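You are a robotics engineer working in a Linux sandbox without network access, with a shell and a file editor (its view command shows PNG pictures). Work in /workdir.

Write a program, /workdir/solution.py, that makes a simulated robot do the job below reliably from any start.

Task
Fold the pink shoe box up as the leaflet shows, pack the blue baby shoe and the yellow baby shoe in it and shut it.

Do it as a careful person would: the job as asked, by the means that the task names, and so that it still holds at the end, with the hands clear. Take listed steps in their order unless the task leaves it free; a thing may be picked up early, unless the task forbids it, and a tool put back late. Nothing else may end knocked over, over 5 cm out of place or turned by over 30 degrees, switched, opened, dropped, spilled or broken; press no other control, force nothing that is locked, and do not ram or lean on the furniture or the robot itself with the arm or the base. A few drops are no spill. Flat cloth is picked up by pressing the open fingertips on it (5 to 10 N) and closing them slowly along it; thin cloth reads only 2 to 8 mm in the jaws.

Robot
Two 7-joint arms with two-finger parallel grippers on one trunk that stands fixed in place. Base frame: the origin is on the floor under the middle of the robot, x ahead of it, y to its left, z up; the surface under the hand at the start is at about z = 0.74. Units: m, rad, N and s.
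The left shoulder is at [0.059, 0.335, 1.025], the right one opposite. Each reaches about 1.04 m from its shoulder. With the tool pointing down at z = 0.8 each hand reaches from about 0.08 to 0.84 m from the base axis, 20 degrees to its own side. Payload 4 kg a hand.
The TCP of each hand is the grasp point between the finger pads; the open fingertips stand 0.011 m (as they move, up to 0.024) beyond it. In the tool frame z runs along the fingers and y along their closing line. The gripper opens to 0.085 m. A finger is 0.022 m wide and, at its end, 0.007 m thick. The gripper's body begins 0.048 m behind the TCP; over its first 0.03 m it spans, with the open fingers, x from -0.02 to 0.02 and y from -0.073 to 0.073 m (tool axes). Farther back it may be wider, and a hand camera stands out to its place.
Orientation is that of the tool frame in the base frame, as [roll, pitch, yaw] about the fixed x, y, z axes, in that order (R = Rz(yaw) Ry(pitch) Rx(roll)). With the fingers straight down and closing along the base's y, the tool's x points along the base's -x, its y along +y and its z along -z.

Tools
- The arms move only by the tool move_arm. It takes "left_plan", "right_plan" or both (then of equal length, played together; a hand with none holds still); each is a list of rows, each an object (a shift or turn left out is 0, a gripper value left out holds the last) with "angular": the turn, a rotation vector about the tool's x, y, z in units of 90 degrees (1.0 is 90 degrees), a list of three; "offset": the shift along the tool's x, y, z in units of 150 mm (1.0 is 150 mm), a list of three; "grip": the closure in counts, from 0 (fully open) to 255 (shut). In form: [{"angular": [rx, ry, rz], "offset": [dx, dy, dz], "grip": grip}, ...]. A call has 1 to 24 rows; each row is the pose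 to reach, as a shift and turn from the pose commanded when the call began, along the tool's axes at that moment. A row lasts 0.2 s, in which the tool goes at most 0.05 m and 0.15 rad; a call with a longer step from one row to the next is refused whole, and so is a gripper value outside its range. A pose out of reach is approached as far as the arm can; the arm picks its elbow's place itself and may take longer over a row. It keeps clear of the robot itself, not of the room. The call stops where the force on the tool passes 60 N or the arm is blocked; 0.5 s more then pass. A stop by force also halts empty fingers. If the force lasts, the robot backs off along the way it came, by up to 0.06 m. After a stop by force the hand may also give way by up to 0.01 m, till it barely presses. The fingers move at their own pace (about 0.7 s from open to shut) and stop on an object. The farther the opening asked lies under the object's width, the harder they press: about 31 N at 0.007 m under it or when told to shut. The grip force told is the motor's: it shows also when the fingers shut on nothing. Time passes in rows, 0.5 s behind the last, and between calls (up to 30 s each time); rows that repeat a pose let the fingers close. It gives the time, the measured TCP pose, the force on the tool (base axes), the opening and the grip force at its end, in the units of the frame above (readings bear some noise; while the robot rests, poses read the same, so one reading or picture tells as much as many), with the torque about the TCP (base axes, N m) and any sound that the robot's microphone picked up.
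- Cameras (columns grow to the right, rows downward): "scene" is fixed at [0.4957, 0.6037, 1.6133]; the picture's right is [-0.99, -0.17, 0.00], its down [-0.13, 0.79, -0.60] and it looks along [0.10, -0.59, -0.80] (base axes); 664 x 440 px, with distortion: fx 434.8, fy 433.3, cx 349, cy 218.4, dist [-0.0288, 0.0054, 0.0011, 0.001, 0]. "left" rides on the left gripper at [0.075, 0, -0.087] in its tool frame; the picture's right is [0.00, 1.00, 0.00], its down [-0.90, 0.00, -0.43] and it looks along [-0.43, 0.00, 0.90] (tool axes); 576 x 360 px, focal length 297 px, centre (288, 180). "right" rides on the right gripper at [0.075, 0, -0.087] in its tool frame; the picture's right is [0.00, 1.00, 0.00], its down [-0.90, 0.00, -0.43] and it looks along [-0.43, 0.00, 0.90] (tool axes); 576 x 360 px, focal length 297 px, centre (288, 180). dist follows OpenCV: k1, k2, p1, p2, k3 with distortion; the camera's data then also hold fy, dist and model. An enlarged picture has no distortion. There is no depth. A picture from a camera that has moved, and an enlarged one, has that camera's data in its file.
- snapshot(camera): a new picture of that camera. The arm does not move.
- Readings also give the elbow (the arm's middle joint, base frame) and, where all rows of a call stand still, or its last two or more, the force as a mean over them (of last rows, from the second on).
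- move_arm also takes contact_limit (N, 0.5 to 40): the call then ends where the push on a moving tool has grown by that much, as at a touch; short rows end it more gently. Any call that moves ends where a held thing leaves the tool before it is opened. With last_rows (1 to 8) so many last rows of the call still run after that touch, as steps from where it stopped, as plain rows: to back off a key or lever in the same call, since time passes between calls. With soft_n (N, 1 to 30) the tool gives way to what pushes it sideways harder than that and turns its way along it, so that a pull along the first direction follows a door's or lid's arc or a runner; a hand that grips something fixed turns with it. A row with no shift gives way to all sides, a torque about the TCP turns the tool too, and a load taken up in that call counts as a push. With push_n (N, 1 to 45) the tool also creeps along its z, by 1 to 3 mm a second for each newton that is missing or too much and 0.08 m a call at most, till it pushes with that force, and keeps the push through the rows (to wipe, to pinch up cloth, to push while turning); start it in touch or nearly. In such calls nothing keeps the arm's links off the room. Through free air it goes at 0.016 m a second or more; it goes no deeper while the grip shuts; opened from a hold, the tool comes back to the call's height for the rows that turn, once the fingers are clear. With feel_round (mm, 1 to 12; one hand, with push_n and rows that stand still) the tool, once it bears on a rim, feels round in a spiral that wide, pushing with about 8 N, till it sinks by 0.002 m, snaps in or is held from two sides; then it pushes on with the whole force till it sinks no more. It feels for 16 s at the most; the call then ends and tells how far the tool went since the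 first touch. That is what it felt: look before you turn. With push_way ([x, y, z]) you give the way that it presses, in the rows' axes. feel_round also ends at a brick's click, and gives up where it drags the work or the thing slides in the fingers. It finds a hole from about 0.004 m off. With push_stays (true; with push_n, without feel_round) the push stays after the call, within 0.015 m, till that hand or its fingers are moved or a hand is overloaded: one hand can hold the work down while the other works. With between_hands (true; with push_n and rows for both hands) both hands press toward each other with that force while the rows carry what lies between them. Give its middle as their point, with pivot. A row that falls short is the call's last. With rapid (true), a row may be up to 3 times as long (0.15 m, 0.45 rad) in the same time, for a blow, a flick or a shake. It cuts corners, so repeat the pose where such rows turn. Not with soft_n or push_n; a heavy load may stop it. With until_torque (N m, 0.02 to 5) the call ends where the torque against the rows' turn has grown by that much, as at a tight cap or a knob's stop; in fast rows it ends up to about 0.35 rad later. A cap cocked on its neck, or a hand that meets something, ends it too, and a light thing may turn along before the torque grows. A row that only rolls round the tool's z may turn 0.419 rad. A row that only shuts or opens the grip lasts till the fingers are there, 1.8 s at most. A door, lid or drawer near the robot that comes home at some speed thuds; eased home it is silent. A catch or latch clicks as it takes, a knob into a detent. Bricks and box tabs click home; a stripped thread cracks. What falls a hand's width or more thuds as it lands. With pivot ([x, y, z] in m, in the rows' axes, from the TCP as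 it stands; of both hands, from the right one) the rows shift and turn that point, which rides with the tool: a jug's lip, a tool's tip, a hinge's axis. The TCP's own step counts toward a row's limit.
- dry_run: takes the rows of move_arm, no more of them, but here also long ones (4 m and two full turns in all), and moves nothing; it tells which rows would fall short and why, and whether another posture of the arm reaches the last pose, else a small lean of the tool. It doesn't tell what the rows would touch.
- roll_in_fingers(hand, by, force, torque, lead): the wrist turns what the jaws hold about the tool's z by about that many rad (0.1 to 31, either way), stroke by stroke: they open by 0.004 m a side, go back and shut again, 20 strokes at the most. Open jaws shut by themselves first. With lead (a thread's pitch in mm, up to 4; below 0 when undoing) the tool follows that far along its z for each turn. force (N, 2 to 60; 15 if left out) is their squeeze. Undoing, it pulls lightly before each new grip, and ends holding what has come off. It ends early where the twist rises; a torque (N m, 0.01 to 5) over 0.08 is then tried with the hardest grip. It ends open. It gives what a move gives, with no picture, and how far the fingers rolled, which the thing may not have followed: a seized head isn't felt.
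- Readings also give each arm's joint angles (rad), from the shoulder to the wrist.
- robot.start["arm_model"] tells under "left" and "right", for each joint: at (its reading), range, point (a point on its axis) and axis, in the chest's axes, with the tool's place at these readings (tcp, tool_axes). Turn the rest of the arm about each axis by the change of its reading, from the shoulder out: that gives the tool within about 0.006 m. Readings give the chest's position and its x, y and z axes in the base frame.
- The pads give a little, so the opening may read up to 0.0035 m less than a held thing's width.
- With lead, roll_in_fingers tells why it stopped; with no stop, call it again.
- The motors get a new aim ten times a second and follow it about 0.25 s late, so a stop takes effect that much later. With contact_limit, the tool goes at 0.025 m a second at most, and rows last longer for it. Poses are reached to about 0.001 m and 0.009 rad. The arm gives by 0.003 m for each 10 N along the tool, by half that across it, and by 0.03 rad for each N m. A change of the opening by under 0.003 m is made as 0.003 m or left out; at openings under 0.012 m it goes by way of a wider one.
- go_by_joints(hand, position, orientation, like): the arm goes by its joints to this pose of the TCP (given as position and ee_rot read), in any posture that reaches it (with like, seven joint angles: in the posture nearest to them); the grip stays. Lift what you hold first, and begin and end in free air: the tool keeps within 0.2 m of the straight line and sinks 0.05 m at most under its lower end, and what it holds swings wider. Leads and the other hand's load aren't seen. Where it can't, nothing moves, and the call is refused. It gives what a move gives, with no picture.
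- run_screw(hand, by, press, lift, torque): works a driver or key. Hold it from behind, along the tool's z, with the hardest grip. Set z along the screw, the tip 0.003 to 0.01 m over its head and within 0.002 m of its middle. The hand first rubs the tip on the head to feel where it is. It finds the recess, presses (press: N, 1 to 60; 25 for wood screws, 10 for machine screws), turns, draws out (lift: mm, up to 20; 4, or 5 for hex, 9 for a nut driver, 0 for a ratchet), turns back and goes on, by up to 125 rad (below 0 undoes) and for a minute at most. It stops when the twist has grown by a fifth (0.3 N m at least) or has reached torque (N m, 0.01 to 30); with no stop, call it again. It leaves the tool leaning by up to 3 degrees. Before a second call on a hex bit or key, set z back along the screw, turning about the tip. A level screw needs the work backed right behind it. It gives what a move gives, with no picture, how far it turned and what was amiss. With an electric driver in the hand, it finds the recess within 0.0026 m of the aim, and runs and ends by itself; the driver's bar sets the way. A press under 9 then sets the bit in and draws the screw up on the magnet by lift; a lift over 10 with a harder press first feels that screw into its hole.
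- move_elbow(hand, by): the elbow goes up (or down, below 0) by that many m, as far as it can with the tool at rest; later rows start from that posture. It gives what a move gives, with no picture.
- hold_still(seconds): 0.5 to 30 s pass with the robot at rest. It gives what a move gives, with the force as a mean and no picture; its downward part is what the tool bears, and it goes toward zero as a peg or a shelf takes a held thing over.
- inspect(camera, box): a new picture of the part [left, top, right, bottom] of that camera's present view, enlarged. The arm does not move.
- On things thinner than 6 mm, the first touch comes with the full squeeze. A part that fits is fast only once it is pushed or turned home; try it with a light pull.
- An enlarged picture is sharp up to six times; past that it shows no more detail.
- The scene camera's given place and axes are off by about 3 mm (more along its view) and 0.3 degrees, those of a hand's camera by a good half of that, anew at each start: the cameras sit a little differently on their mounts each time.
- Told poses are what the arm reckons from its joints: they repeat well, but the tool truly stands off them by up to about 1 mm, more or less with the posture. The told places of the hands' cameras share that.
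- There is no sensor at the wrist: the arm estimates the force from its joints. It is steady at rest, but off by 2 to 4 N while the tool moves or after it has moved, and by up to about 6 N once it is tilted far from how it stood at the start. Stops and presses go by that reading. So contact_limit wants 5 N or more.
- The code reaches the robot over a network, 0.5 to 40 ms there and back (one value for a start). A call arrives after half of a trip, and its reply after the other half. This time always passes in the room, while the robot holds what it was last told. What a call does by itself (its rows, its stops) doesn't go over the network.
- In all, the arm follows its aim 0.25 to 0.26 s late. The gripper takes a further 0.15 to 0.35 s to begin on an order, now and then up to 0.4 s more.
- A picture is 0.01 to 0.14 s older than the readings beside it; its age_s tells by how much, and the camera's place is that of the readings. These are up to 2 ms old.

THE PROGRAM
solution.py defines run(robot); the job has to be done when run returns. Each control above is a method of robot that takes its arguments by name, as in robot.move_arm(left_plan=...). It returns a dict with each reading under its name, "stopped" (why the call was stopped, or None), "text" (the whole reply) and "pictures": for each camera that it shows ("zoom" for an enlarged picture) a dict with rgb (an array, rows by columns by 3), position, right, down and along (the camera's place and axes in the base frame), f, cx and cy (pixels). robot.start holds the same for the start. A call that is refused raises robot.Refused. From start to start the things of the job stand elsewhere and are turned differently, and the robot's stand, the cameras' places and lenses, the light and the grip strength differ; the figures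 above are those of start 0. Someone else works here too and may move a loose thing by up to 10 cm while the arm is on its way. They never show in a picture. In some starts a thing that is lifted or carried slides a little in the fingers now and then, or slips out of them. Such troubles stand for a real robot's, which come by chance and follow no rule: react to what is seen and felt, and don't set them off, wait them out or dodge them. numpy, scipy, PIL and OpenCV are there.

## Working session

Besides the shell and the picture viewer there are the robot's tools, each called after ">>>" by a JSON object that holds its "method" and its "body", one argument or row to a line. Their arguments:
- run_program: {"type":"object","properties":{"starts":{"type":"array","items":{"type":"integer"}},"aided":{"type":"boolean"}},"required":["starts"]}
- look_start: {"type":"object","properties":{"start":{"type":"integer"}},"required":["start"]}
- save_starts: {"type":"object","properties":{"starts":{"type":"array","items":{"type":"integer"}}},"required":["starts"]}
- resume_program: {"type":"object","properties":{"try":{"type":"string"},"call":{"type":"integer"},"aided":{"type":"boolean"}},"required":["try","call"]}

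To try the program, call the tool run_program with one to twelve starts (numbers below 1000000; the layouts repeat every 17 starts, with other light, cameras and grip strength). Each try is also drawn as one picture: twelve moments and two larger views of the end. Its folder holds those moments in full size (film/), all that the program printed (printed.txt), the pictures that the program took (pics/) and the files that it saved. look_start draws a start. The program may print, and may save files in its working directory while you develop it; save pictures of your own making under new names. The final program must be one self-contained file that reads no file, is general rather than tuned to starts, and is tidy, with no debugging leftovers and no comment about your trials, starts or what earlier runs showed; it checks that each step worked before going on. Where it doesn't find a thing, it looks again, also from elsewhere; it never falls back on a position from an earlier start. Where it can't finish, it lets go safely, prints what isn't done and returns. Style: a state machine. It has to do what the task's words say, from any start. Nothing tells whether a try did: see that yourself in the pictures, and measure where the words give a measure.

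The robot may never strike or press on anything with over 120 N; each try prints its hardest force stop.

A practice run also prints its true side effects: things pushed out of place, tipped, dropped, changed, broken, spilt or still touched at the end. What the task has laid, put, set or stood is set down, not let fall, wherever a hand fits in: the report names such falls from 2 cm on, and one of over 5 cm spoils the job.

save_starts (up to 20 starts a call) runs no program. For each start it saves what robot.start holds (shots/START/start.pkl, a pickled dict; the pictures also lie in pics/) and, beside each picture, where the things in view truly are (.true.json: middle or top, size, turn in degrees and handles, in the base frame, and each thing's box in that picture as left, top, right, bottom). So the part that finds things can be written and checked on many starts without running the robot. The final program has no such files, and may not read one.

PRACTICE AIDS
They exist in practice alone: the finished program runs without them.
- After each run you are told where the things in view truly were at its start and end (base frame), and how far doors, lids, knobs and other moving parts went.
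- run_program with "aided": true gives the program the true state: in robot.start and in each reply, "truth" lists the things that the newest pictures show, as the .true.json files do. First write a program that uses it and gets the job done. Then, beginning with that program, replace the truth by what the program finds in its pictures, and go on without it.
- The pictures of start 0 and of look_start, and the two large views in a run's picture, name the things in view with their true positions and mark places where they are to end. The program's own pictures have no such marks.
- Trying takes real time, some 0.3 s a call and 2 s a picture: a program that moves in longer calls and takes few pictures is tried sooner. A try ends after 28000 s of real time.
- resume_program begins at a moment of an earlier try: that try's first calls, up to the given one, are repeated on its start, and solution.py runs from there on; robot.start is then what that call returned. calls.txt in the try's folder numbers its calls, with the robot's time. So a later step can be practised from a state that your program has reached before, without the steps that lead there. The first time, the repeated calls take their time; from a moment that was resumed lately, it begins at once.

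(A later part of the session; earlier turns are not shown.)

```bash
cd /workdir; sed -n 1,600p solution.py
```

```text
"""Fold the pink shoe box, pack the two baby shoes in it and shut it.

Lengths are in mm and angles in degrees. The box frame has its origin on the
table under the middle of the box's floor: u runs toward the lid, v to the
left and w up. Paths are written for the left hand and mirrored for the right.

Card springs back, so each crease is bent well past the angle it is to keep.
The lid's wings and flap need the table as a support for that, so they are
creased while the lid still lies flat, just before the back wall is raised.
"""
import re
from collections import Counter
from contextlib import suppress
from itertools import product

import cv2
import numpy as np
from scipy.spatial.transform import Rotation

HANDS = ('left', 'right')
SIGN = {'left': 1, 'right': -1}
OTHER = {'left': 'right', 'right': 'left'}
TABLE_Z = 740.0
FINGER = 10.6  # half the width of a finger
EASY_POSTURE = (-8, 31, -55, 94, 19, 75, 129)  # joint angles with the elbow up and out

# The blank: where its creases and edges lie while it is flat.
SKIN = 1.5  # half the thickness of the card
FLOOR_U, FLOOR_V, SIDE_U = 74.1, 96.5, 70.7
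WALL, SIDE, RIDGE, INNER = 53.0, 53.5, 7.0, 50.6
LID, LID_V, WING, FLAP = 138.0, 91.8, 45.2, 44.5
FRONT_END = -(FLOOR_U + WALL + RIDGE + INNER)
LID_START = FLOOR_U + WALL
LID_END = LID_START + LID


class Trouble(Exception):
    """A step did not go as planned and has to be tried again."""


def sin(angle):
    return np.sin(np.radians(angle))


def cos(angle):
    return np.cos(np.radians(angle))


def rotation(vector):
    return Rotation.from_rotvec(np.radians(vector)).as_matrix()


def wrap(angle, start=-180, period=360):
    return (angle - start) % period + start


class Frame:
    """A place on the table with a direction."""

    def __init__(self, x, y, yaw):
        self.origin = np.array([x, y, TABLE_Z])
        self.yaw = yaw
        self.axes = rotation([0, 0, yaw])

    def to_base(self, points):
        return np.asarray(points, float) @ self.axes.T + self.origin

    def to_local(self, points):
        return (np.asarray(points, float) - self.origin) @ self.axes

    def toward(self, other, share):
        x, y, _ = self.origin + share * (other.origin - self.origin)
        return Frame(x, y, self.yaw + share * (other.yaw - self.yaw))

    def moved(self, u, v):
        return Frame(*self.to_base([u, v, 0])[:2], self.yaw)

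    def distance(self, other):
        return np.linalg.norm(self.origin - other.origin)

    def pose(self, hand, tip, heading=180, lean=(0, 0), gap=0):
        """A hand's pose: fingertip x, y, z, heading, lean in x and y, gap.

        The heading is the side its camera is on, the lean the way its wrist
        is tipped, and the gap the opening of its fingers.
        """
        mirror = np.array([1, SIGN[hand], 1])
        lean_x, lean_y, _ = self.axes @ (mirror * [*lean, 0])
        heading = 180 + SIGN[hand] * (heading - 180) + self.yaw
        return np.array([*self.to_base(mirror * tip), heading, lean_x, lean_y, gap])

    def shifted(self, pose, shift):
        return pose + [*(self.axes @ shift), 0, 0, 0, 0]


# ------------------------------------------------------------------- the arms

def finger_reach(gap):
    """How far the fingertips stand beyond the TCP."""
    return np.sqrt(57.15 ** 2 - (gap / 2 - 5) ** 2) - 32.93


def tool_frame(pose):
    axes = rotation([-pose[5], pose[4], 0]) @ rotation([0, 0, pose[3]]) @ np.diag([1, -1, -1])
    return pose[:3] - axes[:, 2] * finger_reach(pose[6]), axes


def raised(pose, height):
    return np.array([*pose[:2], max(pose[2], TABLE_Z + height), *pose[3:]])


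class Arms:
    """Moves both hands through lists of poses and keeps their readings."""

    def __init__(self, robot):
        self.robot = robot
        self.reading = robot.start
        self.clicked = False
        self.aim = {}
        for hand in HANDS:
            self.aim[hand] = self.measured(hand, 180 + SIGN[hand] * 125, self.width(hand))

    def width(self, hand):
        return np.clip(self.reading[hand + '_grip_width'] * 1000, 0, 85)

    def measured(self, hand, near_heading, gap):
        axes = Rotation.from_euler('xyz', self.reading[hand + '_ee_rot']).as_matrix()
        tip = np.array(self.reading[hand + '_position']) * 1000 + axes[:, 2] * finger_reach(gap)
        up = -axes[:, 2]
        spread = max(np.hypot(up[0], up[1]), 1e-9)
        lean = up[:2] / spread * np.degrees(np.arctan2(spread, up[2]))
        side = rotation([-lean[1], lean[0], 0]).T @ axes[:, 0]
        heading = wrap(np.degrees(np.arctan2(side[1], side[0])), near_heading - 180)
        return np.array([*tip, heading, *lean, gap])

    def actual(self, hand):
        return self.measured(hand, self.aim[hand][3], self.aim[hand][6])

    def give(self, hand):
        """How far the hand is pushed off the place it was sent to."""
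        return (self.actual(hand) - self.aim[hand])[:3]

    def rows(self, paths, step, turn):
        """Cuts the paths into rows; the hands pass their n-th poses together."""
        rows = {hand: [] for hand in paths}
        here = {hand: self.aim[hand] for hand in paths}
        for index in range(max(map(len, paths.values()))):
            there = {hand: path[min(index, len(path) - 1)] for hand, path in paths.items()}
            count = 1
            for hand in paths:
                change = there[hand] - here[hand]
                tipping = np.hypot(change[4], change[5])
                count = max(count, (np.linalg.norm(change[:3]) + 0.42 * tipping) / step,
                            1.1 * np.hypot(change[3], tipping) / turn)
            count = int(np.ceil(count - 1e-6))
            for hand in paths:
                rows[hand] += list(np.linspace(here[hand], there[hand], count + 1)[1:])
            here = there
        return rows

    def plan(self, hand, rows):
        start, start_axes = tool_frame(self.aim[hand])
        plan = []
        for pose in rows:
            place, axes = tool_frame(pose)
            turn = Rotation.from_matrix(start_axes.T @ axes).as_rotvec()
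            plan.append({'offset': ((place - start) @ start_axes / 150).tolist(),
                         'angular': (turn / (np.pi / 2)).tolist(),
                         'grip': int(np.clip(round(255 - 3 * pose[6]), 0, 255))})
        return plan

    def move(self, paths, step=40, turn=8, touch=None, carrying=False):
        """Plays the paths at `step` mm and `turn` degrees a row at the most.

        With `touch` (N) it ends at a contact and then returns True.
        """
        rows = self.rows(paths, step, turn)
        while all(rows.values()):
            options = {hand + '_plan': self.plan(hand, part[:24]) for hand, part in rows.items()}
            if step > 48 or turn > 8.5:
                options['rapid'] = True
            if touch:
                options['contact_limit'] = touch
            self.note(self.robot.move_arm(**options))
            wanted = dict(self.aim)
            self.aim.update({hand: part[:24][-1] for hand, part in rows.items()})
            stop, text = self.reading['stopped'], self.reading['text']
            if not stop and 'out of reach' not in text:
                rows = {hand: part[24:] for hand, part in rows.items()}
                continue
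            self.aim.update({hand: self.actual(hand) for hand in HANDS if stop or hand in rows})
            if stop and 'left the tool' in stop and not carrying:
                done = int(re.search(r'stopped in row (\d+)', text).group(1)) - 1
                rest = {hand: rows[hand][done:] if hand in rows else [wanted[hand]] for hand in HANDS}
                rows = self.rows(rest, max(step, 20), turn)
            elif stop and touch and 'left the tool' not in stop:
                return True
            else:
                raise Trouble(stop or 'a pose is out of reach')
        return False

    def travel(self, goals, height):
        """Takes the hands over their goals, no lower than `height` on the way."""
        if any(self.aim[hand][2] < TABLE_Z + height - 5 for hand in goals):
            self.move({hand: [raised(self.aim[hand], height)] for hand in goals})
        self.move({hand: [raised(goal, height)] * 2 for hand, goal in goals.items()}, step=70, turn=20)

    def settle(self, hand, slack):
        """Turning a hand drags its elbow round; this takes it out of the other arm's way again.

        It also brings a hand in free air exactly to its aim.
        """
        dragged = np.degrees(self.reading[hand + '_joint angles'][2]) - EASY_POSTURE[2]
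        if abs(dragged) > slack or np.linalg.norm(self.give(hand)) > 2:
            place, axes = tool_frame(self.aim[hand])
            like = [*EASY_POSTURE[:6], EASY_POSTURE[6] - SIGN[hand] * (self.aim[hand][3] - 180)]
            with suppress(self.robot.Refused):
                self.note(self.robot.go_by_joints(
                    hand=hand, position=(place / 1000).tolist(), like=np.radians(like).tolist(),
                    orientation=Rotation.from_matrix(axes).as_euler('xyz').tolist()))

    def wait(self, seconds):
        self.note(self.robot.hold_still(seconds=seconds))

    def note(self, reading):
        self.reading = reading
        self.clicked |= bool(re.search(r'heard:.*click', reading['text']))


# ------------------------------------------------------------ the box's shape

def flip(outline, u=1, v=1):
    return [(u * a, v * b) for a, b in outline]


def symmetric(half):
    return half + flip(half, v=-1)[::-1]


class Panel:
    """A piece of the blank. It folds up about the crease through its first corner."""

    def __init__(self, parent, outward, outline):
        self.parent = parent
        self.axis = np.cross([*outward, 0], [0, 0, 1])
        self.hinge = np.array([*outline[0], SKIN])
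        self.outline = np.float32(outline)
        if cv2.contourArea(self.outline, True) < 0:
            self.outline = self.outline[::-1].copy()
        self.next = np.roll(self.outline, -1, 0)


def make_panels():
    ridge_end = -LID_START - RIDGE
    tab = [(FRONT_END, 71), (-188, 69), (-188, 38), (FRONT_END, 36)]
    ear = [(SIDE_U, 99.3), (130.7, 99.3), (130.7, 137.5), (111, 147.8), (SIDE_U, 147.8)]
    side = [(SIDE_U, FLOOR_V), (SIDE_U, FLOOR_V + SIDE), (-SIDE_U, FLOOR_V + SIDE), (-SIDE_U, FLOOR_V)]
    wing = [(134, LID_V), (136, 101), (142, 110), (152, 119), (167, 128), (183, 137), (242, 137), (259, LID_V)]
    panels = {
        'floor': Panel(None, (1, 0), symmetric([(FLOOR_U, FLOOR_V), (-FLOOR_U, FLOOR_V)])),
        'front': Panel('floor', (-1, 0), symmetric([(-FLOOR_U, 97.8), (-LID_START, 97.8)])),
        'ridge': Panel('front', (-1, 0), symmetric([(-LID_START, 94), (ridge_end, 94)])),
        'inner': Panel('ridge', (-1, 0), symmetric([(ridge_end, 94), (FRONT_END, 91)] + tab)),
        'back': Panel('floor', (1, 0), symmetric([(FLOOR_U, 97.2), (LID_START, 97.2)])),
        'lid': Panel('back', (1, 0), symmetric([(LID_START, 93.2), (LID_END, 93.2)])),
        'flap': Panel('lid', (1, 0), symmetric([(LID_END, 88), (LID_END + FLAP, 76.2)]))}
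    for hand, v in SIGN.items():
        panels[hand + ' side'] = Panel('floor', (0, v), flip(side, v=v))
        panels[hand + ' front ear'] = Panel(hand + ' side', (-1, 0), flip(ear, -1, v))
        panels[hand + ' back ear'] = Panel(hand + ' side', (1, 0), flip(ear, 1, v))
        panels[hand + ' wing'] = Panel('lid', (0, v), flip(wing, v=v))
    return panels


def make_faces():
    """Each panel's two faces and its edges, and whether they are pink: cut edges are not."""
    def level(points, w):
        return [(*point, w) for point in points]

    faces = []
    for name, panel in PANELS.items():
        faces += [(name, level(panel.outline, 2 * SKIN), 1), (name, level(panel.outline[::-1], 0), 1)]
        for a, b in zip(panel.outline, panel.next):
            creased = any(cv2.pointPolygonTest(other.outline, ((a + b) / 2).tolist(), True) > -0.1
                          for other in PANELS.values() if other is not panel)
            faces.append((name, level([a, b], 0) + level([b, a], 2 * SKIN), int(creased)))
    for v in SIGN.values():
        slot = [(-68.7, 53.5 * v - 18.5), (-65, 53.5 * v - 18.5), (-65, 53.5 * v + 18.5), (-68.7, 53.5 * v + 18.5)]
        faces.append(('floor', level(slot, 2 * SKIN + 0.01), 0))
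    return faces


def make_marks():
    """Points along the panels' outlines: the two corners that each lies between, and its share of the way."""
    marks = []
    for face in FACE_CORNERS:
        if np.ptp(CORNERS[face, 2]) == 0:
            for a, b in zip(face, np.roll(face, -1)):
                length = np.linalg.norm(CORNERS[a] - CORNERS[b])
                marks += [(a, b, along / length) for along in np.arange(2.5, length - 2, 4)]
    return map(np.array, zip(*marks))


PANELS = make_panels()
FACES = make_faces()
CORNERS = np.vstack([corners for _, corners, _ in FACES])
CORNER_PANEL = np.array([list(PANELS).index(name) for name, corners, _ in FACES for _ in corners])
FACE_CORNERS = np.split(np.arange(len(CORNERS)), np.cumsum([len(corners) for _, corners, _ in FACES])[:-1])
MARK_FROM, MARK_TO, MARK_SHARE = make_marks()


class Box:
    """Where the box stands and how far each crease is folded."""

    def __init__(self, frame, folds=()):
        self.frame = frame
        self.folds = dict(folds)

    def folded(self, folds):
        return Box(self.frame, {**self.folds, **folds})

    def corners(self):
        return self.place(CORNERS, CORNER_PANEL)

    def place(self, points, panels):
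        """Where points of the flat blank are now; `panels` numbers the panel of each."""
        placed = {None: (self.frame.axes, self.frame.origin)}
        for name, panel in PANELS.items():
            axes, origin = placed[panel.parent]
            if name in self.folds:
                turn = rotation(panel.axis * self.folds[name])
                axes, origin = axes @ turn, origin + axes @ (panel.hinge - turn @ panel.hinge)
            placed[name] = axes, origin
        axes, origins = (np.array(part)[panels] for part in zip(*(placed[name] for name in PANELS)))
        return np.einsum('nij,nj->ni', axes, points) + origins


# --------------------------------------------------------------------- seeing

TABLE_HUE = -0.23, -0.13  # log of red and of blue over green, in white light
ROUGH = 100  # from this doubt on, a shoe's place is only roughly known


def sample(image, pixels, outside=0):
    x, y = np.float32(pixels).reshape(-1, pixels.shape[-2], 2).transpose(2, 0, 1)
    return cv2.remap(image, x, y, cv2.INTER_LINEAR, borderValue=outside).reshape(pixels.shape[:-1])


def opened(mask, size):
    return cv2.morphologyEx(np.uint8(mask), cv2.MORPH_OPEN, np.ones((size, size))) > 0


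class View:
    """A picture with its camera. `mount` is the camera's shift and turn off its told place."""

    def __init__(self, camera, picture, mount):
        self.camera, self.mount = camera, mount
        self.place = np.array(picture['position']) * 1000
        self.axes = np.array([picture['right'], picture['down'], picture['along']])
        self.focus = np.array([picture['f'], picture.get('fy', picture['f'])])
        self.centre = np.array([picture['cx'], picture['cy']]) - 0.5
        rgb = np.float32(picture['rgb'])
        if 'dist' in picture:
            lens = np.array([[self.focus[0], 0, self.centre[0]], [0, self.focus[1], self.centre[1]], [0, 0, 1]])
            rgb = cv2.undistort(rgb, lens, np.array(picture['dist']))
        self.rgb = cv2.GaussianBlur(rgb, (0, 0), 0.7)
        red, green, blue = self.rgb.transpose(2, 0, 1)
        self.purple = red + blue - 2 * green
        warm, cool = np.log((red + 8) / (green + 8)), np.log((blue + 8) / (green + 8))
        greenish = (warm < -0.05) & (warm + cool < -0.15) & (green > 40)
        if greenish.sum() > 3000:
            warm += TABLE_HUE[0] - np.median(warm[greenish])
            cool += TABLE_HUE[1] - np.median(cool[greenish])
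        self.pink = np.float32(np.clip((warm + cool) / 0.36, 0, 1) * np.clip(warm / 0.2, 0, 1))
        self.table = (warm + cool < -0.14) & (warm < -0.08)
        self.dyed = {'blue': (cool - warm > 0.27) & (cool > 0.07), 'yellow': (cool < -0.45) & (warm > 0)}
        self.plain = (self.pink < 0.5) & ~self.table
        self.evidence = np.float32(np.where(opened(self.plain, 7), 0, 2 * self.pink - 1))

    def project(self, points, mount=None):
        mount = self.mount if mount is None else mount
        local = (points - self.place) @ self.axes.T @ rotation(mount[3:]).T + mount[:3]
        return local[..., :2] / np.maximum(local[..., 2:], 10) * self.focus + self.centre

    def on_level(self, pixels, height):
        """Where the pixels' rays meet the level `height` over the table."""
        axes = rotation(self.mount[3:]) @ self.axes
        place = self.place - self.mount[:3] @ axes
        rays = np.column_stack([(pixels - self.centre) / self.focus, np.ones(len(pixels))]) @ axes
        return place + rays * (TABLE_Z + height - place[2]) / np.minimum(rays[:, 2:], -1e-3)

    def draw(self, corners):
        """How pink each pixel would be with the box's corners at these places."""
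        rows, columns = self.pink.shape
        image = np.zeros((2 * rows, 2 * columns), np.uint8)
        pixels = np.float32(2 * self.project(corners) + 0.5)
        for index in np.argsort([corners[face, 2].mean() for face in FACE_CORNERS]):
            outline = pixels[FACE_CORNERS[index]]
            if cv2.contourArea(outline, True) < 0:
                cv2.fillPoly(image, [np.int32(outline * 8)], 255 * FACES[index][2], shift=3)
        return np.float32(cv2.resize(image, (columns, rows), interpolation=cv2.INTER_AREA)) / 255

    def marks(self, corners, mount=None):
        """Points along the panels' outlines, as pixels."""
        return self.project(corners[MARK_FROM] + MARK_SHARE[:, None] * (corners[MARK_TO] - corners[MARK_FROM]), mount)

    def match_edges(self, corners, reach):
        """Finds the pink's border beside each mark at which the drawn box has one.

        Returns those marks, their outward directions, and the border's distances.
        """
        pixels, drawn, ends = self.marks(corners), self.draw(corners), self.project(corners)
        outward = (ends[MARK_TO] - ends[MARK_FROM])[:, ::-1] * [-1, 1]
        outward /= np.linalg.norm(outward, axis=1, keepdims=True) + 1e-9
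        outward[sample(drawn, pixels + outward) > sample(drawn, pixels - outward)] *= -1
        inside, outside = (sample(drawn, pixels + np.multiply.outer(steps, outward), np.nan)
                           for steps in ([-2.5, -1.2], [1.2, 2]))
        chosen = np.flatnonzero((inside.min(0) > 0.7) & (outside.max(0) < 0.3))
        if not chosen.size:
            return chosen, np.zeros((0, 2)), np.zeros(0)
        steps = np.arange(-reach - 2, reach + 2.1, 0.5)
        across = pixels[chosen] + np.multiply.outer(steps, outward[chosen])
        pink, purple = sample(self.pink, across, np.nan), sample(self.purple, across)
        fall = purple[2:-4] - purple[4:-2] + 0.5 * (purple[1:-5] - purple[5:-1])
        before, peak, after = fall[:-2], fall[1:-1], fall[2:]
        border = (peak > before) & (peak >= after) & (peak > 12) & (pink[:-8] > 0.6) & (pink[8:] < 0.5)
        places = np.where(border, steps[4:-4, None] + 0.25 * (after - before) / (2 * peak - before - after + 1e-6), 99)
        nearest = places[np.abs(places).argmin(0), np.arange(chosen.size)]
        found = nearest < 99
        return chosen[found], outward[chosen[found]], nearest[found]

    def misfit(self, box):
        """The share of the box's picture that is plainly not where it should be."""
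        drawn = self.draw(box.corners()) > 0.5
        _, patches = cv2.connectedComponents(np.uint8(self.pink > 0.5))
        card = np.isin(patches, patches[drawn]) & (patches > 0)
        wrong = opened(drawn & self.table | ~drawn & card, 6)
        return wrong.sum() / max(drawn.sum(), 10000)


def fit_box(views, box, calibrate=False):
    """Fits the box's place and folds to the edges in the views; if asked, the cameras' mounts too."""
    names, cameras = list(box.folds), sorted({view.camera for view in views}) if calibrate else []
    mounts = {view.camera: view.mount for view in views}
    values = np.concatenate([[*box.frame.origin[:2], box.frame.yaw, *box.folds.values()],
                             *(mounts[camera] for camera in cameras)])
    spread = np.array([5] * 3 + [1] * len(names) + [0.5, 0.5, 0.5, 0.05, 0.05, 0.05] * len(cameras))
    first = np.concatenate([values[:3 + len(names)], np.zeros(6 * len(cameras))])

    def unpack(values):
        return (Box(Frame(*values[:3]), zip(names, values[3:])),
                {**mounts, **dict(zip(cameras, values[3 + len(names):].reshape(-1, 6)))})

    def offsets(values, matches):
        trial, trial_mounts = unpack(values)
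        corners = trial.corners()
        return np.concatenate([(view.marks(corners, trial_mounts[view.camera])[chosen] * outward).sum(1)
                               for view, (chosen, outward, _) in zip(views, matches)])

    for reach in (14, 10, 7, 5, 3, 3, 3):
        matches = [view.match_edges(box.corners(), reach) for view in views]
        misses = np.concatenate([distances for _, _, distances in matches])
        here = offsets(values, matches)
        slopes = np.array([offsets(values + 0.01 * unit, matches) - here for unit in np.eye(len(values))]) / 0.01
        weighted = slopes / (1 + (3 * misses / reach) ** 2)
        values = values + np.linalg.solve(weighted @ slopes.T + np.diag(spread ** -2.0),
                                          weighted @ misses + (first - values) / spread ** 2)
        box, fitted = unpack(values)
        for view in views:
            view.mount = fitted[view.camera]
    return box


def agreement(views, box):
    """Pink pixels less table pixels under the box's picture."""
    corners = box.corners()
    return sum((view.draw(corners) * view.evidence).sum() for view in views)


def find_fold(views, box, crease):
    """The box with that angle for one crease which looks most like the views."""
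    now = box.folds[crease]
    trials = [box.folded({crease: angle}) for angle in np.arange(wrap(now, -30, 4), 150, 4)]
    return max(trials, key=lambda trial: agreement(views, trial) - abs(trial.folds[crease] - now))


def search_box(views, box):
    """Looks all over the table for the place where the box covers the most pink."""
    spots = np.array([(u, v, SKIN, number) for u in range(-180, 310, 20) for v in range(-140, 141, 20)
                      for number, panel in enumerate(PANELS.values())
                      if cv2.pointPolygonTest(panel.outline, (u, v), False) > 0])
    points = Box(Frame(0, 0, 0), box.folds).place(spots[:, :3], np.int32(spots[:, 3]))
    maps = [cv2.GaussianBlur(np.where(view.table, -1, view.pink), (0, 0), 3) for view in views]
    best, size = np.array([480.0, 0, 0]), np.array([240, 300, 90])
    for count in (33, 7, 7):
        steps = np.linspace(-1, 1, count)
        places = np.array([(*(best[:2] + size[:2] * [x, y]), 0) for x in steps for y in steps])
        scores = np.array([sum(sample(image, view.project(points @ rotation([0, 0, yaw]).T + places[:, None])).sum(1)
                               for view, image in zip(views, maps)) for yaw in best[2] + size[2] * steps])
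        turn, place = np.unravel_index(scores.argmax(), scores.shape)
        best = np.array([*places[place, :2], best[2] + size[2] * steps[turn]])
        size = 3 * size / (count - 1)
    return Box(Frame(*best), box.folds)


def refold(views, box, creases):
    for crease in 2 * list(creases):
        box = find_fold(views, box, crease)
    return box


def measure_box(views, guess, creases):
    return fit_box(views, refold(views, fit_box(views, guess), creases))


def is_seen(views, box):
    return max(view.misfit(box) for view in views) < 0.03 and agreement(views, box) > 20000


class Shoe(Frame):
    """A shoe's place; its length lies along u. `doubt` is how far its size was off."""

    def __init__(self, x, y, yaw, doubt=0):
        super().__init__(x, y, yaw)
        self.doubt = doubt

    def spine(self):
        return self.to_base([[u, 0, 0] for u in range(-30, 31, 10)])

    def distance_to(self, points):
        return np.linalg.norm(points[:, None] - self.spine(), axis=2).min(1)


def measure_shoe(view, patch, height):
    """The shoe that a patch of the picture would be, as a list; empty if it is cut off or of the wrong size."""
    if not patch.any() or patch[[0, -1]].any() or patch[:, [0, -1]].any():
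        return []
    points = view.on_level(np.argwhere(patch)[:, ::-1], height)[:, :2]
    axes = np.linalg.eigh(np.cov(points.T))[1]
    low, high = (points @ axes).min(0), (points @ axes).max(0)
    width, length = high - low
    yaw = np.degrees(np.arctan2(axes[1, 1], axes[0, 1]))
    shoe = Shoe(*(axes @ (low + high) / 2), yaw, np.hypot(width - 48, length - 105))
    return [shoe] if 28 < width < 85 and 75 < length < 145 else []


def patches_of(mask, least):
    _, labels, stats, _ = cv2.connectedComponentsWithStats(np.uint8(mask))
    return [labels == index for index in 1 + np.flatnonzero(stats[1:, cv2.CC_STAT_AREA] > least)]


def find_shoes(view, colour):
    """The patches like a shoe, partly in this colour and partly white."""
    dyed = opened(view.dyed[colour], 3)
    found = []
    for patch in patches_of(dyed, 80):
        white = view.plain & ~dyed & (view.rgb.min(2) > 0.6 * np.median(view.rgb[patch].max(1)))
        joined = cv2.morphologyEx(np.uint8(dyed | white), cv2.MORPH_CLOSE, np.ones((3, 3)))
        _, parts = cv2.connectedComponents(np.uint8(opened(joined, 5)))
        whole = (parts == np.bincount(parts[patch]).argmax()) & (parts > 0)
        if 0.06 * whole.sum() < white[whole].sum() < 0.9 * whole.sum():
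            found += measure_shoe(view, whole, 17)
    return found


def find_soles(view):
    """The white patches like the sole of a shoe that has tumbled over."""
    white = view.plain & ~view.dyed['blue'] & ~view.dyed['yellow']
    found = []
    for level in range(80, 210, 25):
        for patch in patches_of(opened(white & (view.rgb.min(2) > level), 7), 600):
            around = (cv2.dilate(np.uint8(patch), np.ones((17, 17))) > cv2.dilate(np.uint8(patch), np.ones((9, 9))))
            if view.plain[around].mean() < 0.4:
                found += [shoe for shoe in measure_shoe(view, patch, 24) if shoe.doubt < 14]
    return found


def find_glimpses(view, colour):
    """Rough places of patches in this colour: a shoe that leans on a wall shows no true outline."""
    places = [view.on_level(np.argwhere(patch)[:, ::-1], 45).mean(0)[:2]
              for patch in patches_of(opened(view.dyed[colour], 3), 300)]
    return [Shoe(*place, 0, ROUGH + np.linalg.norm(place - view.place[:2])) for place in places]


# ---------------------------------------------------------------- the folding

def back_and_up(angle):
    """The u, w direction of a front panel that is folded up by this angle."""
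    return np.array([-cos(angle), sin(angle)])


def on_inner_wall(front, slope, along):
    """A point on the inner wall's outside; `slope` is the sum of the three folds."""
    ridge = min(front + 82, front + 0.85 * (slope - front))
    return ([-FLOOR_U, SKIN] + WALL * back_and_up(front) + RIDGE * back_and_up(ridge)
            + (along - RIDGE) * back_and_up(slope) + SKIN * back_and_up(slope - 90))


ROLLED_OVER = on_inner_wall(84, 180, 42) - [0, 2]
```

View /workdir/runs/068_start72/film.png

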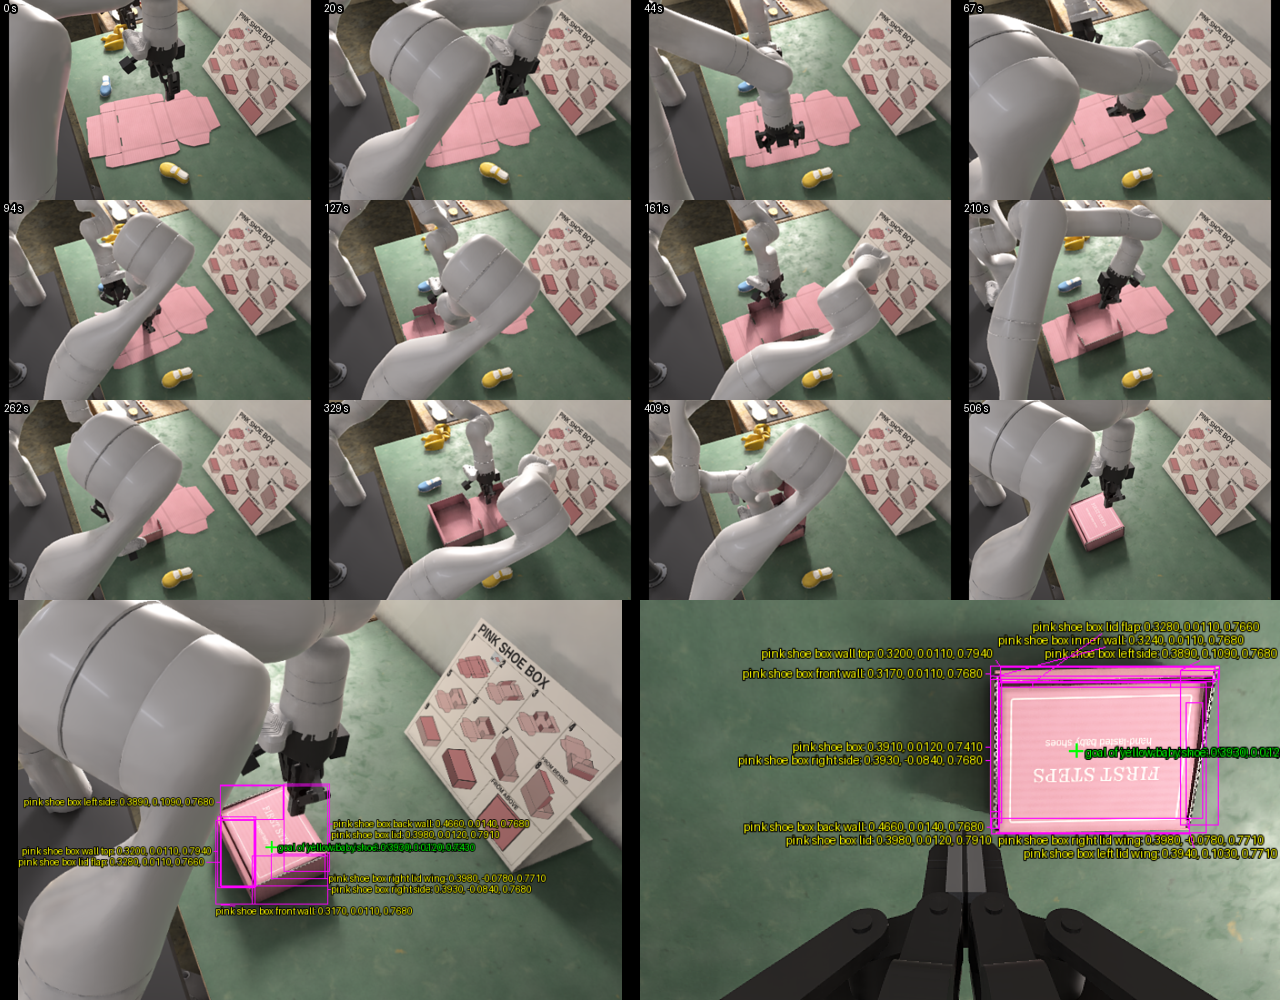

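```bash
cd /workdir; sed -n 600,895p solution.py
```

```text
def on_lid(back, slope, along, inward=0):
    """A u, w point beside the lid; `slope` is the sum of the two folds."""
    return np.array([FLOOR_U + WALL * cos(back) + along * cos(slope) - inward * sin(slope),
                     SKIN + WALL * sin(back) + along * sin(slope) + inward * cos(slope)])


class Folder:
    """The motions that work on the box, which stands at `box`."""

    def __init__(self, arms, box, confirm):
        self.arms = arms
        self.box = box
        self.confirm = confirm

    def approach(self, goals, height=100):
        """Hovers, makes sure that the box is still there, and goes down."""
        self.arms.travel(goals, height)
        for hand in goals:
            self.arms.settle(hand, 70)
        self.confirm()
        self.arms.move({hand: [goal] for hand, goal in goals.items()})

    def hold_and_approach(self, hand, goal, spot, heading=180, lean=(0, 10), depth=9, height=100):
        """Brings a hand to its goal; the other one pins the card to the table."""
        holder = OTHER[hand]
        self.approach({hand: goal, holder: self.box.pose(holder, (*spot, 14), heading, lean)}, height)
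        held = self.box.pose(holder, (*spot, -depth), heading, lean)
        self.arms.move({holder: [held]}, step=7)
        if abs(self.arms.give(holder)[2] - depth - 2 * SKIN - FINGER * sin(abs(lean[0]))) > 5:
            raise Trouble('the holding hand is not on the card')
        return held

    def slide_to(self, goal, standing, height):
        """Slides the card to the goal between both hands; `standing` names the sides that are up."""
        def beside(frame, hand, out, w=-0.3):
            edge, lean = (FLOOR_V + SKIN, 14) if hand in standing else (FLOOR_V + SIDE, 0)
            tip = (0, edge + FINGER * cos(lean) + out + max(w, 0) * sin(lean), w)
            return frame.pose(hand, tip, 270, (0, lean), 70)

        start = self.box
        count = int(max(abs(goal.yaw - start.yaw) / 3, start.distance(goal) / 15)) + 1
        way = [start.toward(goal, share) for share in np.linspace(0, 1, count + 1)]
        self.approach({hand: beside(start, hand, 12, 15) for hand in HANDS}, height)
        self.arms.move({hand: [beside(start, hand, out) for out in (12, -4, -4)] for hand in HANDS}, step=6)
        self.arms.move({hand: [beside(frame, hand, -4) for frame in way]
                        + [beside(goal, hand, out) for out in (-4, -1, 5)]
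                        + [beside(goal, hand, 5, 20)] for hand in HANDS})

    def fold_over(self, hand, u, hinge, width, top, spot):
        """Prises a panel up by its edge, gets under it and lays it over to `top`."""
        def edge(out, w, lean):
            tip = (u, hinge + out + FINGER * cos(lean), w - FINGER * sin(lean))
            return self.box.pose(hand, tip, 270, (0, lean))

        def arc(angle, radius, under, lean):
            return edge(radius * cos(angle) + under * sin(angle),
                        SKIN + radius * sin(angle) - under * cos(angle), lean)

        move, holder, radius = self.arms.move, OTHER[hand], width - 9
        held = self.hold_and_approach(hand, edge(width + 8, 10, 0), spot, depth=13)
        braced = self.box.shifted(held, [0, 5 * SIGN[hand], 0])
        prise = [arc(angle, width - min(13, 17 - angle / 7), max(-0.2, 2 - angle / 4), 0) for angle in range(0, 61, 5)]
        move({hand: [edge(width + 8, -0.5, 0), edge(width, -0.5, 0)] + prise,
              holder: [held, held] + [braced] * (len(prise) - 1) + [held]}, step=6)
        move({hand: [arc(55, width + 4.5, 4, 0), edge(width + 6, 25, 12), edge(width + 6, 10.5, 25),
                     edge(width - 8, 10.5, 25), arc(40, radius, SKIN, 35)]}, step=12)
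        over = [arc(angle, radius, SKIN, min(35, 73.5 - 0.35 * angle)) for angle in [*range(50, top - 5, 12), top]]
        move({hand: over}, step=12)
        self.arms.wait(5)
        move({hand: over[-2:3:-2] + [arc(75, radius, 6, 35)]}, step=25)

    def fold_side(self, hand):
        self.fold_over(hand, -25, FLOOR_V, SIDE, 153, (30, 35))

    def fold_wing(self, hand):
        self.fold_over(hand, 218, LID_V, WING, 165, (158, 40))

    def fold_ears(self, hand, ears):
        """Swings ears in, each lying loosely between the jaws.

        `ears` lists their ends of the side (-1 front, 1 back) and angles.
        """
        def around(end, angle, gap, w=21.5, push=0):
            tip = (end * (SIDE_U + 45 * cos(angle)), FLOOR_V + 0.4 - 45 * sin(angle) - push, w)
            return self.box.pose(hand, tip, 270 + end * (90 - angle), (0, 1), gap)

        for number, (end, angle) in enumerate(ears):
            start = around(end, angle + 4, 44)
            if number == 0:
                self.hold_and_approach(hand, raised(start, 75), (240, 65), 180, (8, 12), 5)
            else:
                self.arms.travel({hand: start}, 75)
            self.arms.move({hand: [start]})
            swing = [around(end, a, 7) for a in [angle + 6] * 4 + [*np.linspace(angle + 12, 150, 11), 150]]
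            self.arms.move({hand: swing}, step=50, turn=20)
            self.arms.wait(3.5)
            back = [around(end, a, 7, push=push) for a, push in ((135, 0), (120, 1), (105, 2), (92, 2), (92, 2))]
            self.arms.move({hand: back + [around(end, 90, 24, push=2)] * 4 + [around(end, 90, 24, 76)]},
                           step=50, turn=20)

    def hold_for_front(self, hand, goal):
        return self.hold_and_approach(hand, goal, (26, 27), 360, (28, 0), 11, 120)

    def astride(self, hand, point, gap, lean=0):
        """The jaws stand across the front wall, the inner fingertip at this u, w point."""
        return self.box.pose(hand, (point[0] - gap / 2, 32, point[1]), 270, (0, lean), gap)

    def raise_front(self, hand):
        """Prises the front edge up in three strokes, each with the finger further under it."""
        def face(point, v=20):
            return self.box.pose(hand, (point[0] - FINGER, v, max(point[1], -0.3)))

        def stroke(under, way, v=20):
            return [face(on_inner_wall(front, slope, RIDGE + INNER) + [lead, -under], v) for front, slope, lead in way]

        def back_off(w):
            return [face((FRONT_END - 8, height)) for height in (self.arms.aim[hand][2] - TABLE_Z, w)]

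        move, holder = self.arms.move, OTHER[hand]
        held = self.hold_for_front(hand, face((FRONT_END - 10, 10)))
        braced = self.box.shifted(held, [-6, 0, 0])
        move({hand: [face((FRONT_END + ahead, w)) for ahead, w in ((-10, 1.5), (-2, 1.5), (1, 0), (8, -0.3))],
              holder: [held, held, held, braced]}, step=5)
        felt = 7.2 + self.arms.give(hand)[0]
        if abs(felt) < 5:
            self.box = self.box.moved(felt, 0)
        move({hand: stroke(1.5, ((0, 8, 8), (0, 16, 8.5), (1, 25, 8.5), (4, 35, 7.5), (7, 44, 6.5)))}, step=4)
        move({hand: back_off(1.5), holder: [held]}, step=12)
        move({hand: stroke(3.5, ((0, 5, -1), (0, 5, 6), (0, 16, 7), (2, 28, 6.5), (5, 42, 5.5), (8, 60, 4),
                                 (10, 84, 2.5))), holder: [held] + [braced] * 4 + [held]}, step=5)
        move({hand: back_off(6)}, step=15)
        move({hand: stroke(18, ((0, 26, 0), (3, 42, 2), (8, 62, 3), (13, 86, 3)), 32)}, step=6)
        move({hand: [face(on_inner_wall(front, front + 78, 40) + 1.5 * back_and_up(front + 168), 32)
                     for front in range(24, 85, 12)] + [face(ROLLED_OVER, 32)]}, step=6)

    def tuck_front(self, hand):
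        """Turns the inner wall down over the ears while the outer finger keeps the front wall up."""
        def tuck(front, slope, outer_finger):
            point = ([-FLOOR_U, SKIN] + WALL * back_and_up(front) + RIDGE * back_and_up(front + 70)
                     + 37 * back_and_up(slope) + back_and_up(slope + 90))
            return self.astride(hand, point, point[0] - outer_finger)

        move = self.arms.move
        move({hand: [self.astride(hand, ROLLED_OVER, 0)]})
        move({hand: [self.astride(hand, ROLLED_OVER, gap) for gap in np.linspace(8, ROLLED_OVER[0] + 104, 8)]}, step=5)
        move({hand: [tuck(80, 188, -104), tuck(80, 198, -102), tuck(80, 208, -96)]}, step=5)
        move({hand: [tuck(82, 215, -84), tuck(85, 225, -80), tuck(87, 235, -78)]}, step=5)
        if self.arms.give(hand)[2] > 11:
            raise Trouble('the inner wall is caught on an ear')
        move({hand: [self.astride(hand, (-48, w), 32) for w in (20, 10)]}, step=5)

    def reach_for_front(self, hand):
        self.hold_for_front(hand, self.astride(hand, (-46, 11), 44))

    def lock_front(self, hand):
        """Pinches the doubled wall, which brings the tabs to their slots, and presses them in."""
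        def pinch(gap, lean=20, w=14, u=-69):
            return [self.astride(hand, (u + gap / 2, w), gap, lean)] * 4

        def press(w, v=62):
            return self.box.pose(presser, (-69, v, w), 450, (0, 28))

        move, presser = self.arms.move, OTHER[hand]
        for _ in range(4):
            move({hand: pinch(32, 0, 11, -64)})
            move({hand: pinch(0, 0, 11, -66) * 2 + pinch(0, 0) + pinch(0)}, turn=4)
            if self.arms.width(hand) < 12:
                break
        if not 5 < self.arms.width(hand) < 12:
            raise Trouble('the inner wall is not against the front wall')
        move({hand: pinch(16)[:2],
              presser: [self.box.pose(presser, tip, 360, (28, 0)) for tip in ((35, 27, 30), (60, 40, 90))]})
        move({presser: [self.box.pose(presser, (20, 110, 100), 450, (10, 28)), press(100, 110), press(72)]},
             step=60, turn=18)
        for attempt in range(4):
            if attempt % 2:
                move({hand: pinch(0)})
            move({presser: [press(64), press(54), press(54)]}, step=5)
            if attempt:
                move({hand: pinch(0) + pinch(16)})
            move({presser: [press(44)] * 8}, step=3)
            move({presser: [press(70)]}, step=10)
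            if self.arms.clicked:
                break
        move({hand: pinch(30)[:3] + [self.box.shifted(pinch(30)[0], [0, 20 * SIGN[hand], 90])],
              presser: [press(80, 70)] * 3 + [press(120, 110)]}, step=20)

    def crease_flap(self, hand, top=104):
        """Bends the flap just so far that it stays springy and can hold the lid."""
        def edge(out, w, v):
            return self.box.pose(hand, (LID_END + out + FINGER, v, w), 180, (0, 6))

        def arc(angle, radius, under, v):
            return edge(radius * cos(angle) + under * sin(angle),
                        SKIN + radius * sin(angle) - under * cos(angle), v)

        def hook(angle):
            return edge(FLAP * cos(angle) + SKIN * sin(angle) - 2, FLAP * sin(angle) - 10.5, 60)

        move, holder, radius = self.arms.move, OTHER[hand], FLAP - 9
        held = self.hold_and_approach(hand, edge(FLAP + 8, 10, 30), (139, -15), 180, (-15, 8), 7)
        prise = [arc(angle, radius, max(-0.2, 1.8 - angle / 5), 30) for angle in range(5, 61, 5)]
        move({hand: [edge(out, -0.3, 30) for out in (FLAP + 8, FLAP, radius)] + prise,
              holder: [held, held, self.box.shifted(held, [6, 0, 0])]}, step=6)
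        move({hand: [arc(55, FLAP + 4.5, 4, 30), edge(FLAP + 6, 25, 30), edge(FLAP + 6, 8, 60), edge(FLAP - 4, 8, 60)]
              + [hook(angle) for angle in (35, 50, 65, 80)] + [arc(top, 33, SKIN, 60)], holder: [held]}, step=10)
        self.arms.wait(1)
        move({hand: [hook(70), hook(45), edge(38, 60, 60)]}, step=25)

    def raise_back(self, hand, start, top=84, lean=17):
        """Lifts the lid by a wing, which stands the back wall up."""
        def on_wing(back, gap, away=0):
            u, w = on_lid(back, back, 80 + away * sin(lean), 18 + away * cos(lean))
            return self.box.pose(hand, (u, LID_V - SKIN - 0.06 * away, w), 180, (lean - back, -4), gap)

        move = self.arms.move
        self.hold_and_approach(hand, on_wing(start, 36, 45), (-30, 30), 180, (-6, 8))
        move({hand: [on_wing(start, 36)] + [on_wing(start, 0)] * 5}, step=15)
        move({hand: [on_wing(back, 0) for back in np.linspace(start, top, 13)]}, step=25)
        self.arms.wait(4)
        move({hand: [on_wing(back, 0) for back in np.linspace(top, 44, 5)]
              + [on_wing(44, 36)] * 4 + [on_wing(44, 36, 50)]}, step=25)

    def shut_lid(self, hand, back, lid, height, gap=84, v=38):
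        """One hand swings the lid over; the other stops the box and tucks the flap in.

        `back` and `lid` are the folds as they rest. A lid that has sprung open
        is creased already: it is pushed at its crease, so that the back wall rises first.
        """
        def across(lean):
            return np.array([cos(lean), -sin(lean)])

        def finger(point, lean, spin=0):
            half = gap / 2 + 3
            u, w = point + half * sin(spin) * across(lean)
            return self.box.pose(hand, (u, v - half * cos(spin), w), 180 + spin, (lean, 0), gap)

        def behind(back, overlap, lean, clear=-1):
            corner = on_lid(back, back, LID, -SKIN)
            return finger(corner + (FINGER + clear) * across(lean) + overlap * across(lean + 90), lean)

        def push(slope, along, lean, spin=0, back=90):
            thickness = FINGER * cos(spin) + 3.5 * sin(spin)
            return finger(on_lid(back, slope, along, -SKIN) + thickness * across(lean), lean, spin)

        def clamp(ajar, rear_finger=(FLOOR_U + SKIN, 42)):
            return finger(rear_finger - (gap + 3) * across(ajar + 8), ajar + 8, 90)

        def feel(limit, obstacle):
            if np.linalg.norm(self.arms.give(hand)) > limit:
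                raise Trouble(obstacle)

        def front(u, w, lean):
            return self.box.pose(helper, (u - FINGER * cos(lean), 0, w - FINGER * sin(lean)), 180, (-lean, 0), 76)

        def on_flap(ajar, bend, push_in=0):
            slope = 180 - ajar + bend
            point = on_lid(90, 180 - ajar, LID) + 26 * across(-slope) + SKIN * across(90 - slope)
            return front(*(point + push_in * across(ajar - 15)), 15)

        move, helper, wall = self.arms.move, OTHER[hand], -FLOOR_U - SKIN
        if back + lid < 95:
            u, w = on_lid(back, back + lid, LID)
            start = min(np.degrees(np.arctan2(w, u - FLOOR_U)) - 3, 68)
            clear, near = behind(start, 22, -5, 24), behind(start, 22, 0, 14)
            strokes = ([behind(*way) for way in np.linspace((start, 22, 0), (70, 15, 14), 5)],
                       [behind(80, 17, 18), push(92, 116, 22), push(98, 104, 26), push(104, 92, 30),
                        push(110, 84, 32), push(118, 82, 34)],
                       [push(118 + k, 82, 34, 15 * k) for k in range(1, 7)],
                       [push(134, 82, 34, 90), push(144, 82, 34, 90), clamp(26)])
        else:
            swing = [push(angle + lid + 4, 10, 24, 0, angle) for angle in np.linspace(back, 92, 6)]
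            clear, near = (self.box.shifted(swing[0], [u, 0, 0]) for u in (16, 6))
            strokes = (swing, [push(154, 40, 24), push(156, 80, 24)],
                       [push(156, 80, 23, spin) for spin in range(15, 91, 15)],
                       [clamp(18, (86, 54)), clamp(26, (84, 40)), clamp(26)])
        self.approach({helper: front(wall - 14, 40, 35), hand: clear}, height)
        move({helper: [front(wall, 40, 35)], hand: [near]}, step=10)
        for stroke in strokes:
            move({hand: stroke}, step=15)
            feel(9, 'the lid is caught on a wall')
        move({helper: [front(-112, 50, 35), front(-118, 100, 25), front(-105, 135, 15)]}, step=25)
        move({helper: [on_flap(26, bend, 0.15 * max(0, bend - 60))
                       for bend in (20, 40, 55, 65, 75, 85, 95, 102, 108)]}, step=8)
        move({hand: [clamp(ajar) for ajar in (22, 18, 14)],
              helper: [on_flap(ajar, 108, 7) for ajar in (23, 19, 15)]}, step=6)
        move({helper: [on_flap(15, 108, -8), front(-115, 70, 15)]}, step=10)
        move({hand: [clamp(8), clamp(4)]}, step=5)
        feel(3.5, 'the flap stands on the front wall')
        move({hand: [clamp(0), clamp(-4)]}, step=5)
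        feel(4.8, 'the flap lies outside the front wall')
        self.arms.wait(8)
        move({hand: [self.box.shifted(clamp(-4), shift) for shift in ([3, 0, 9], [8, 0, 40])]}, step=6)
```

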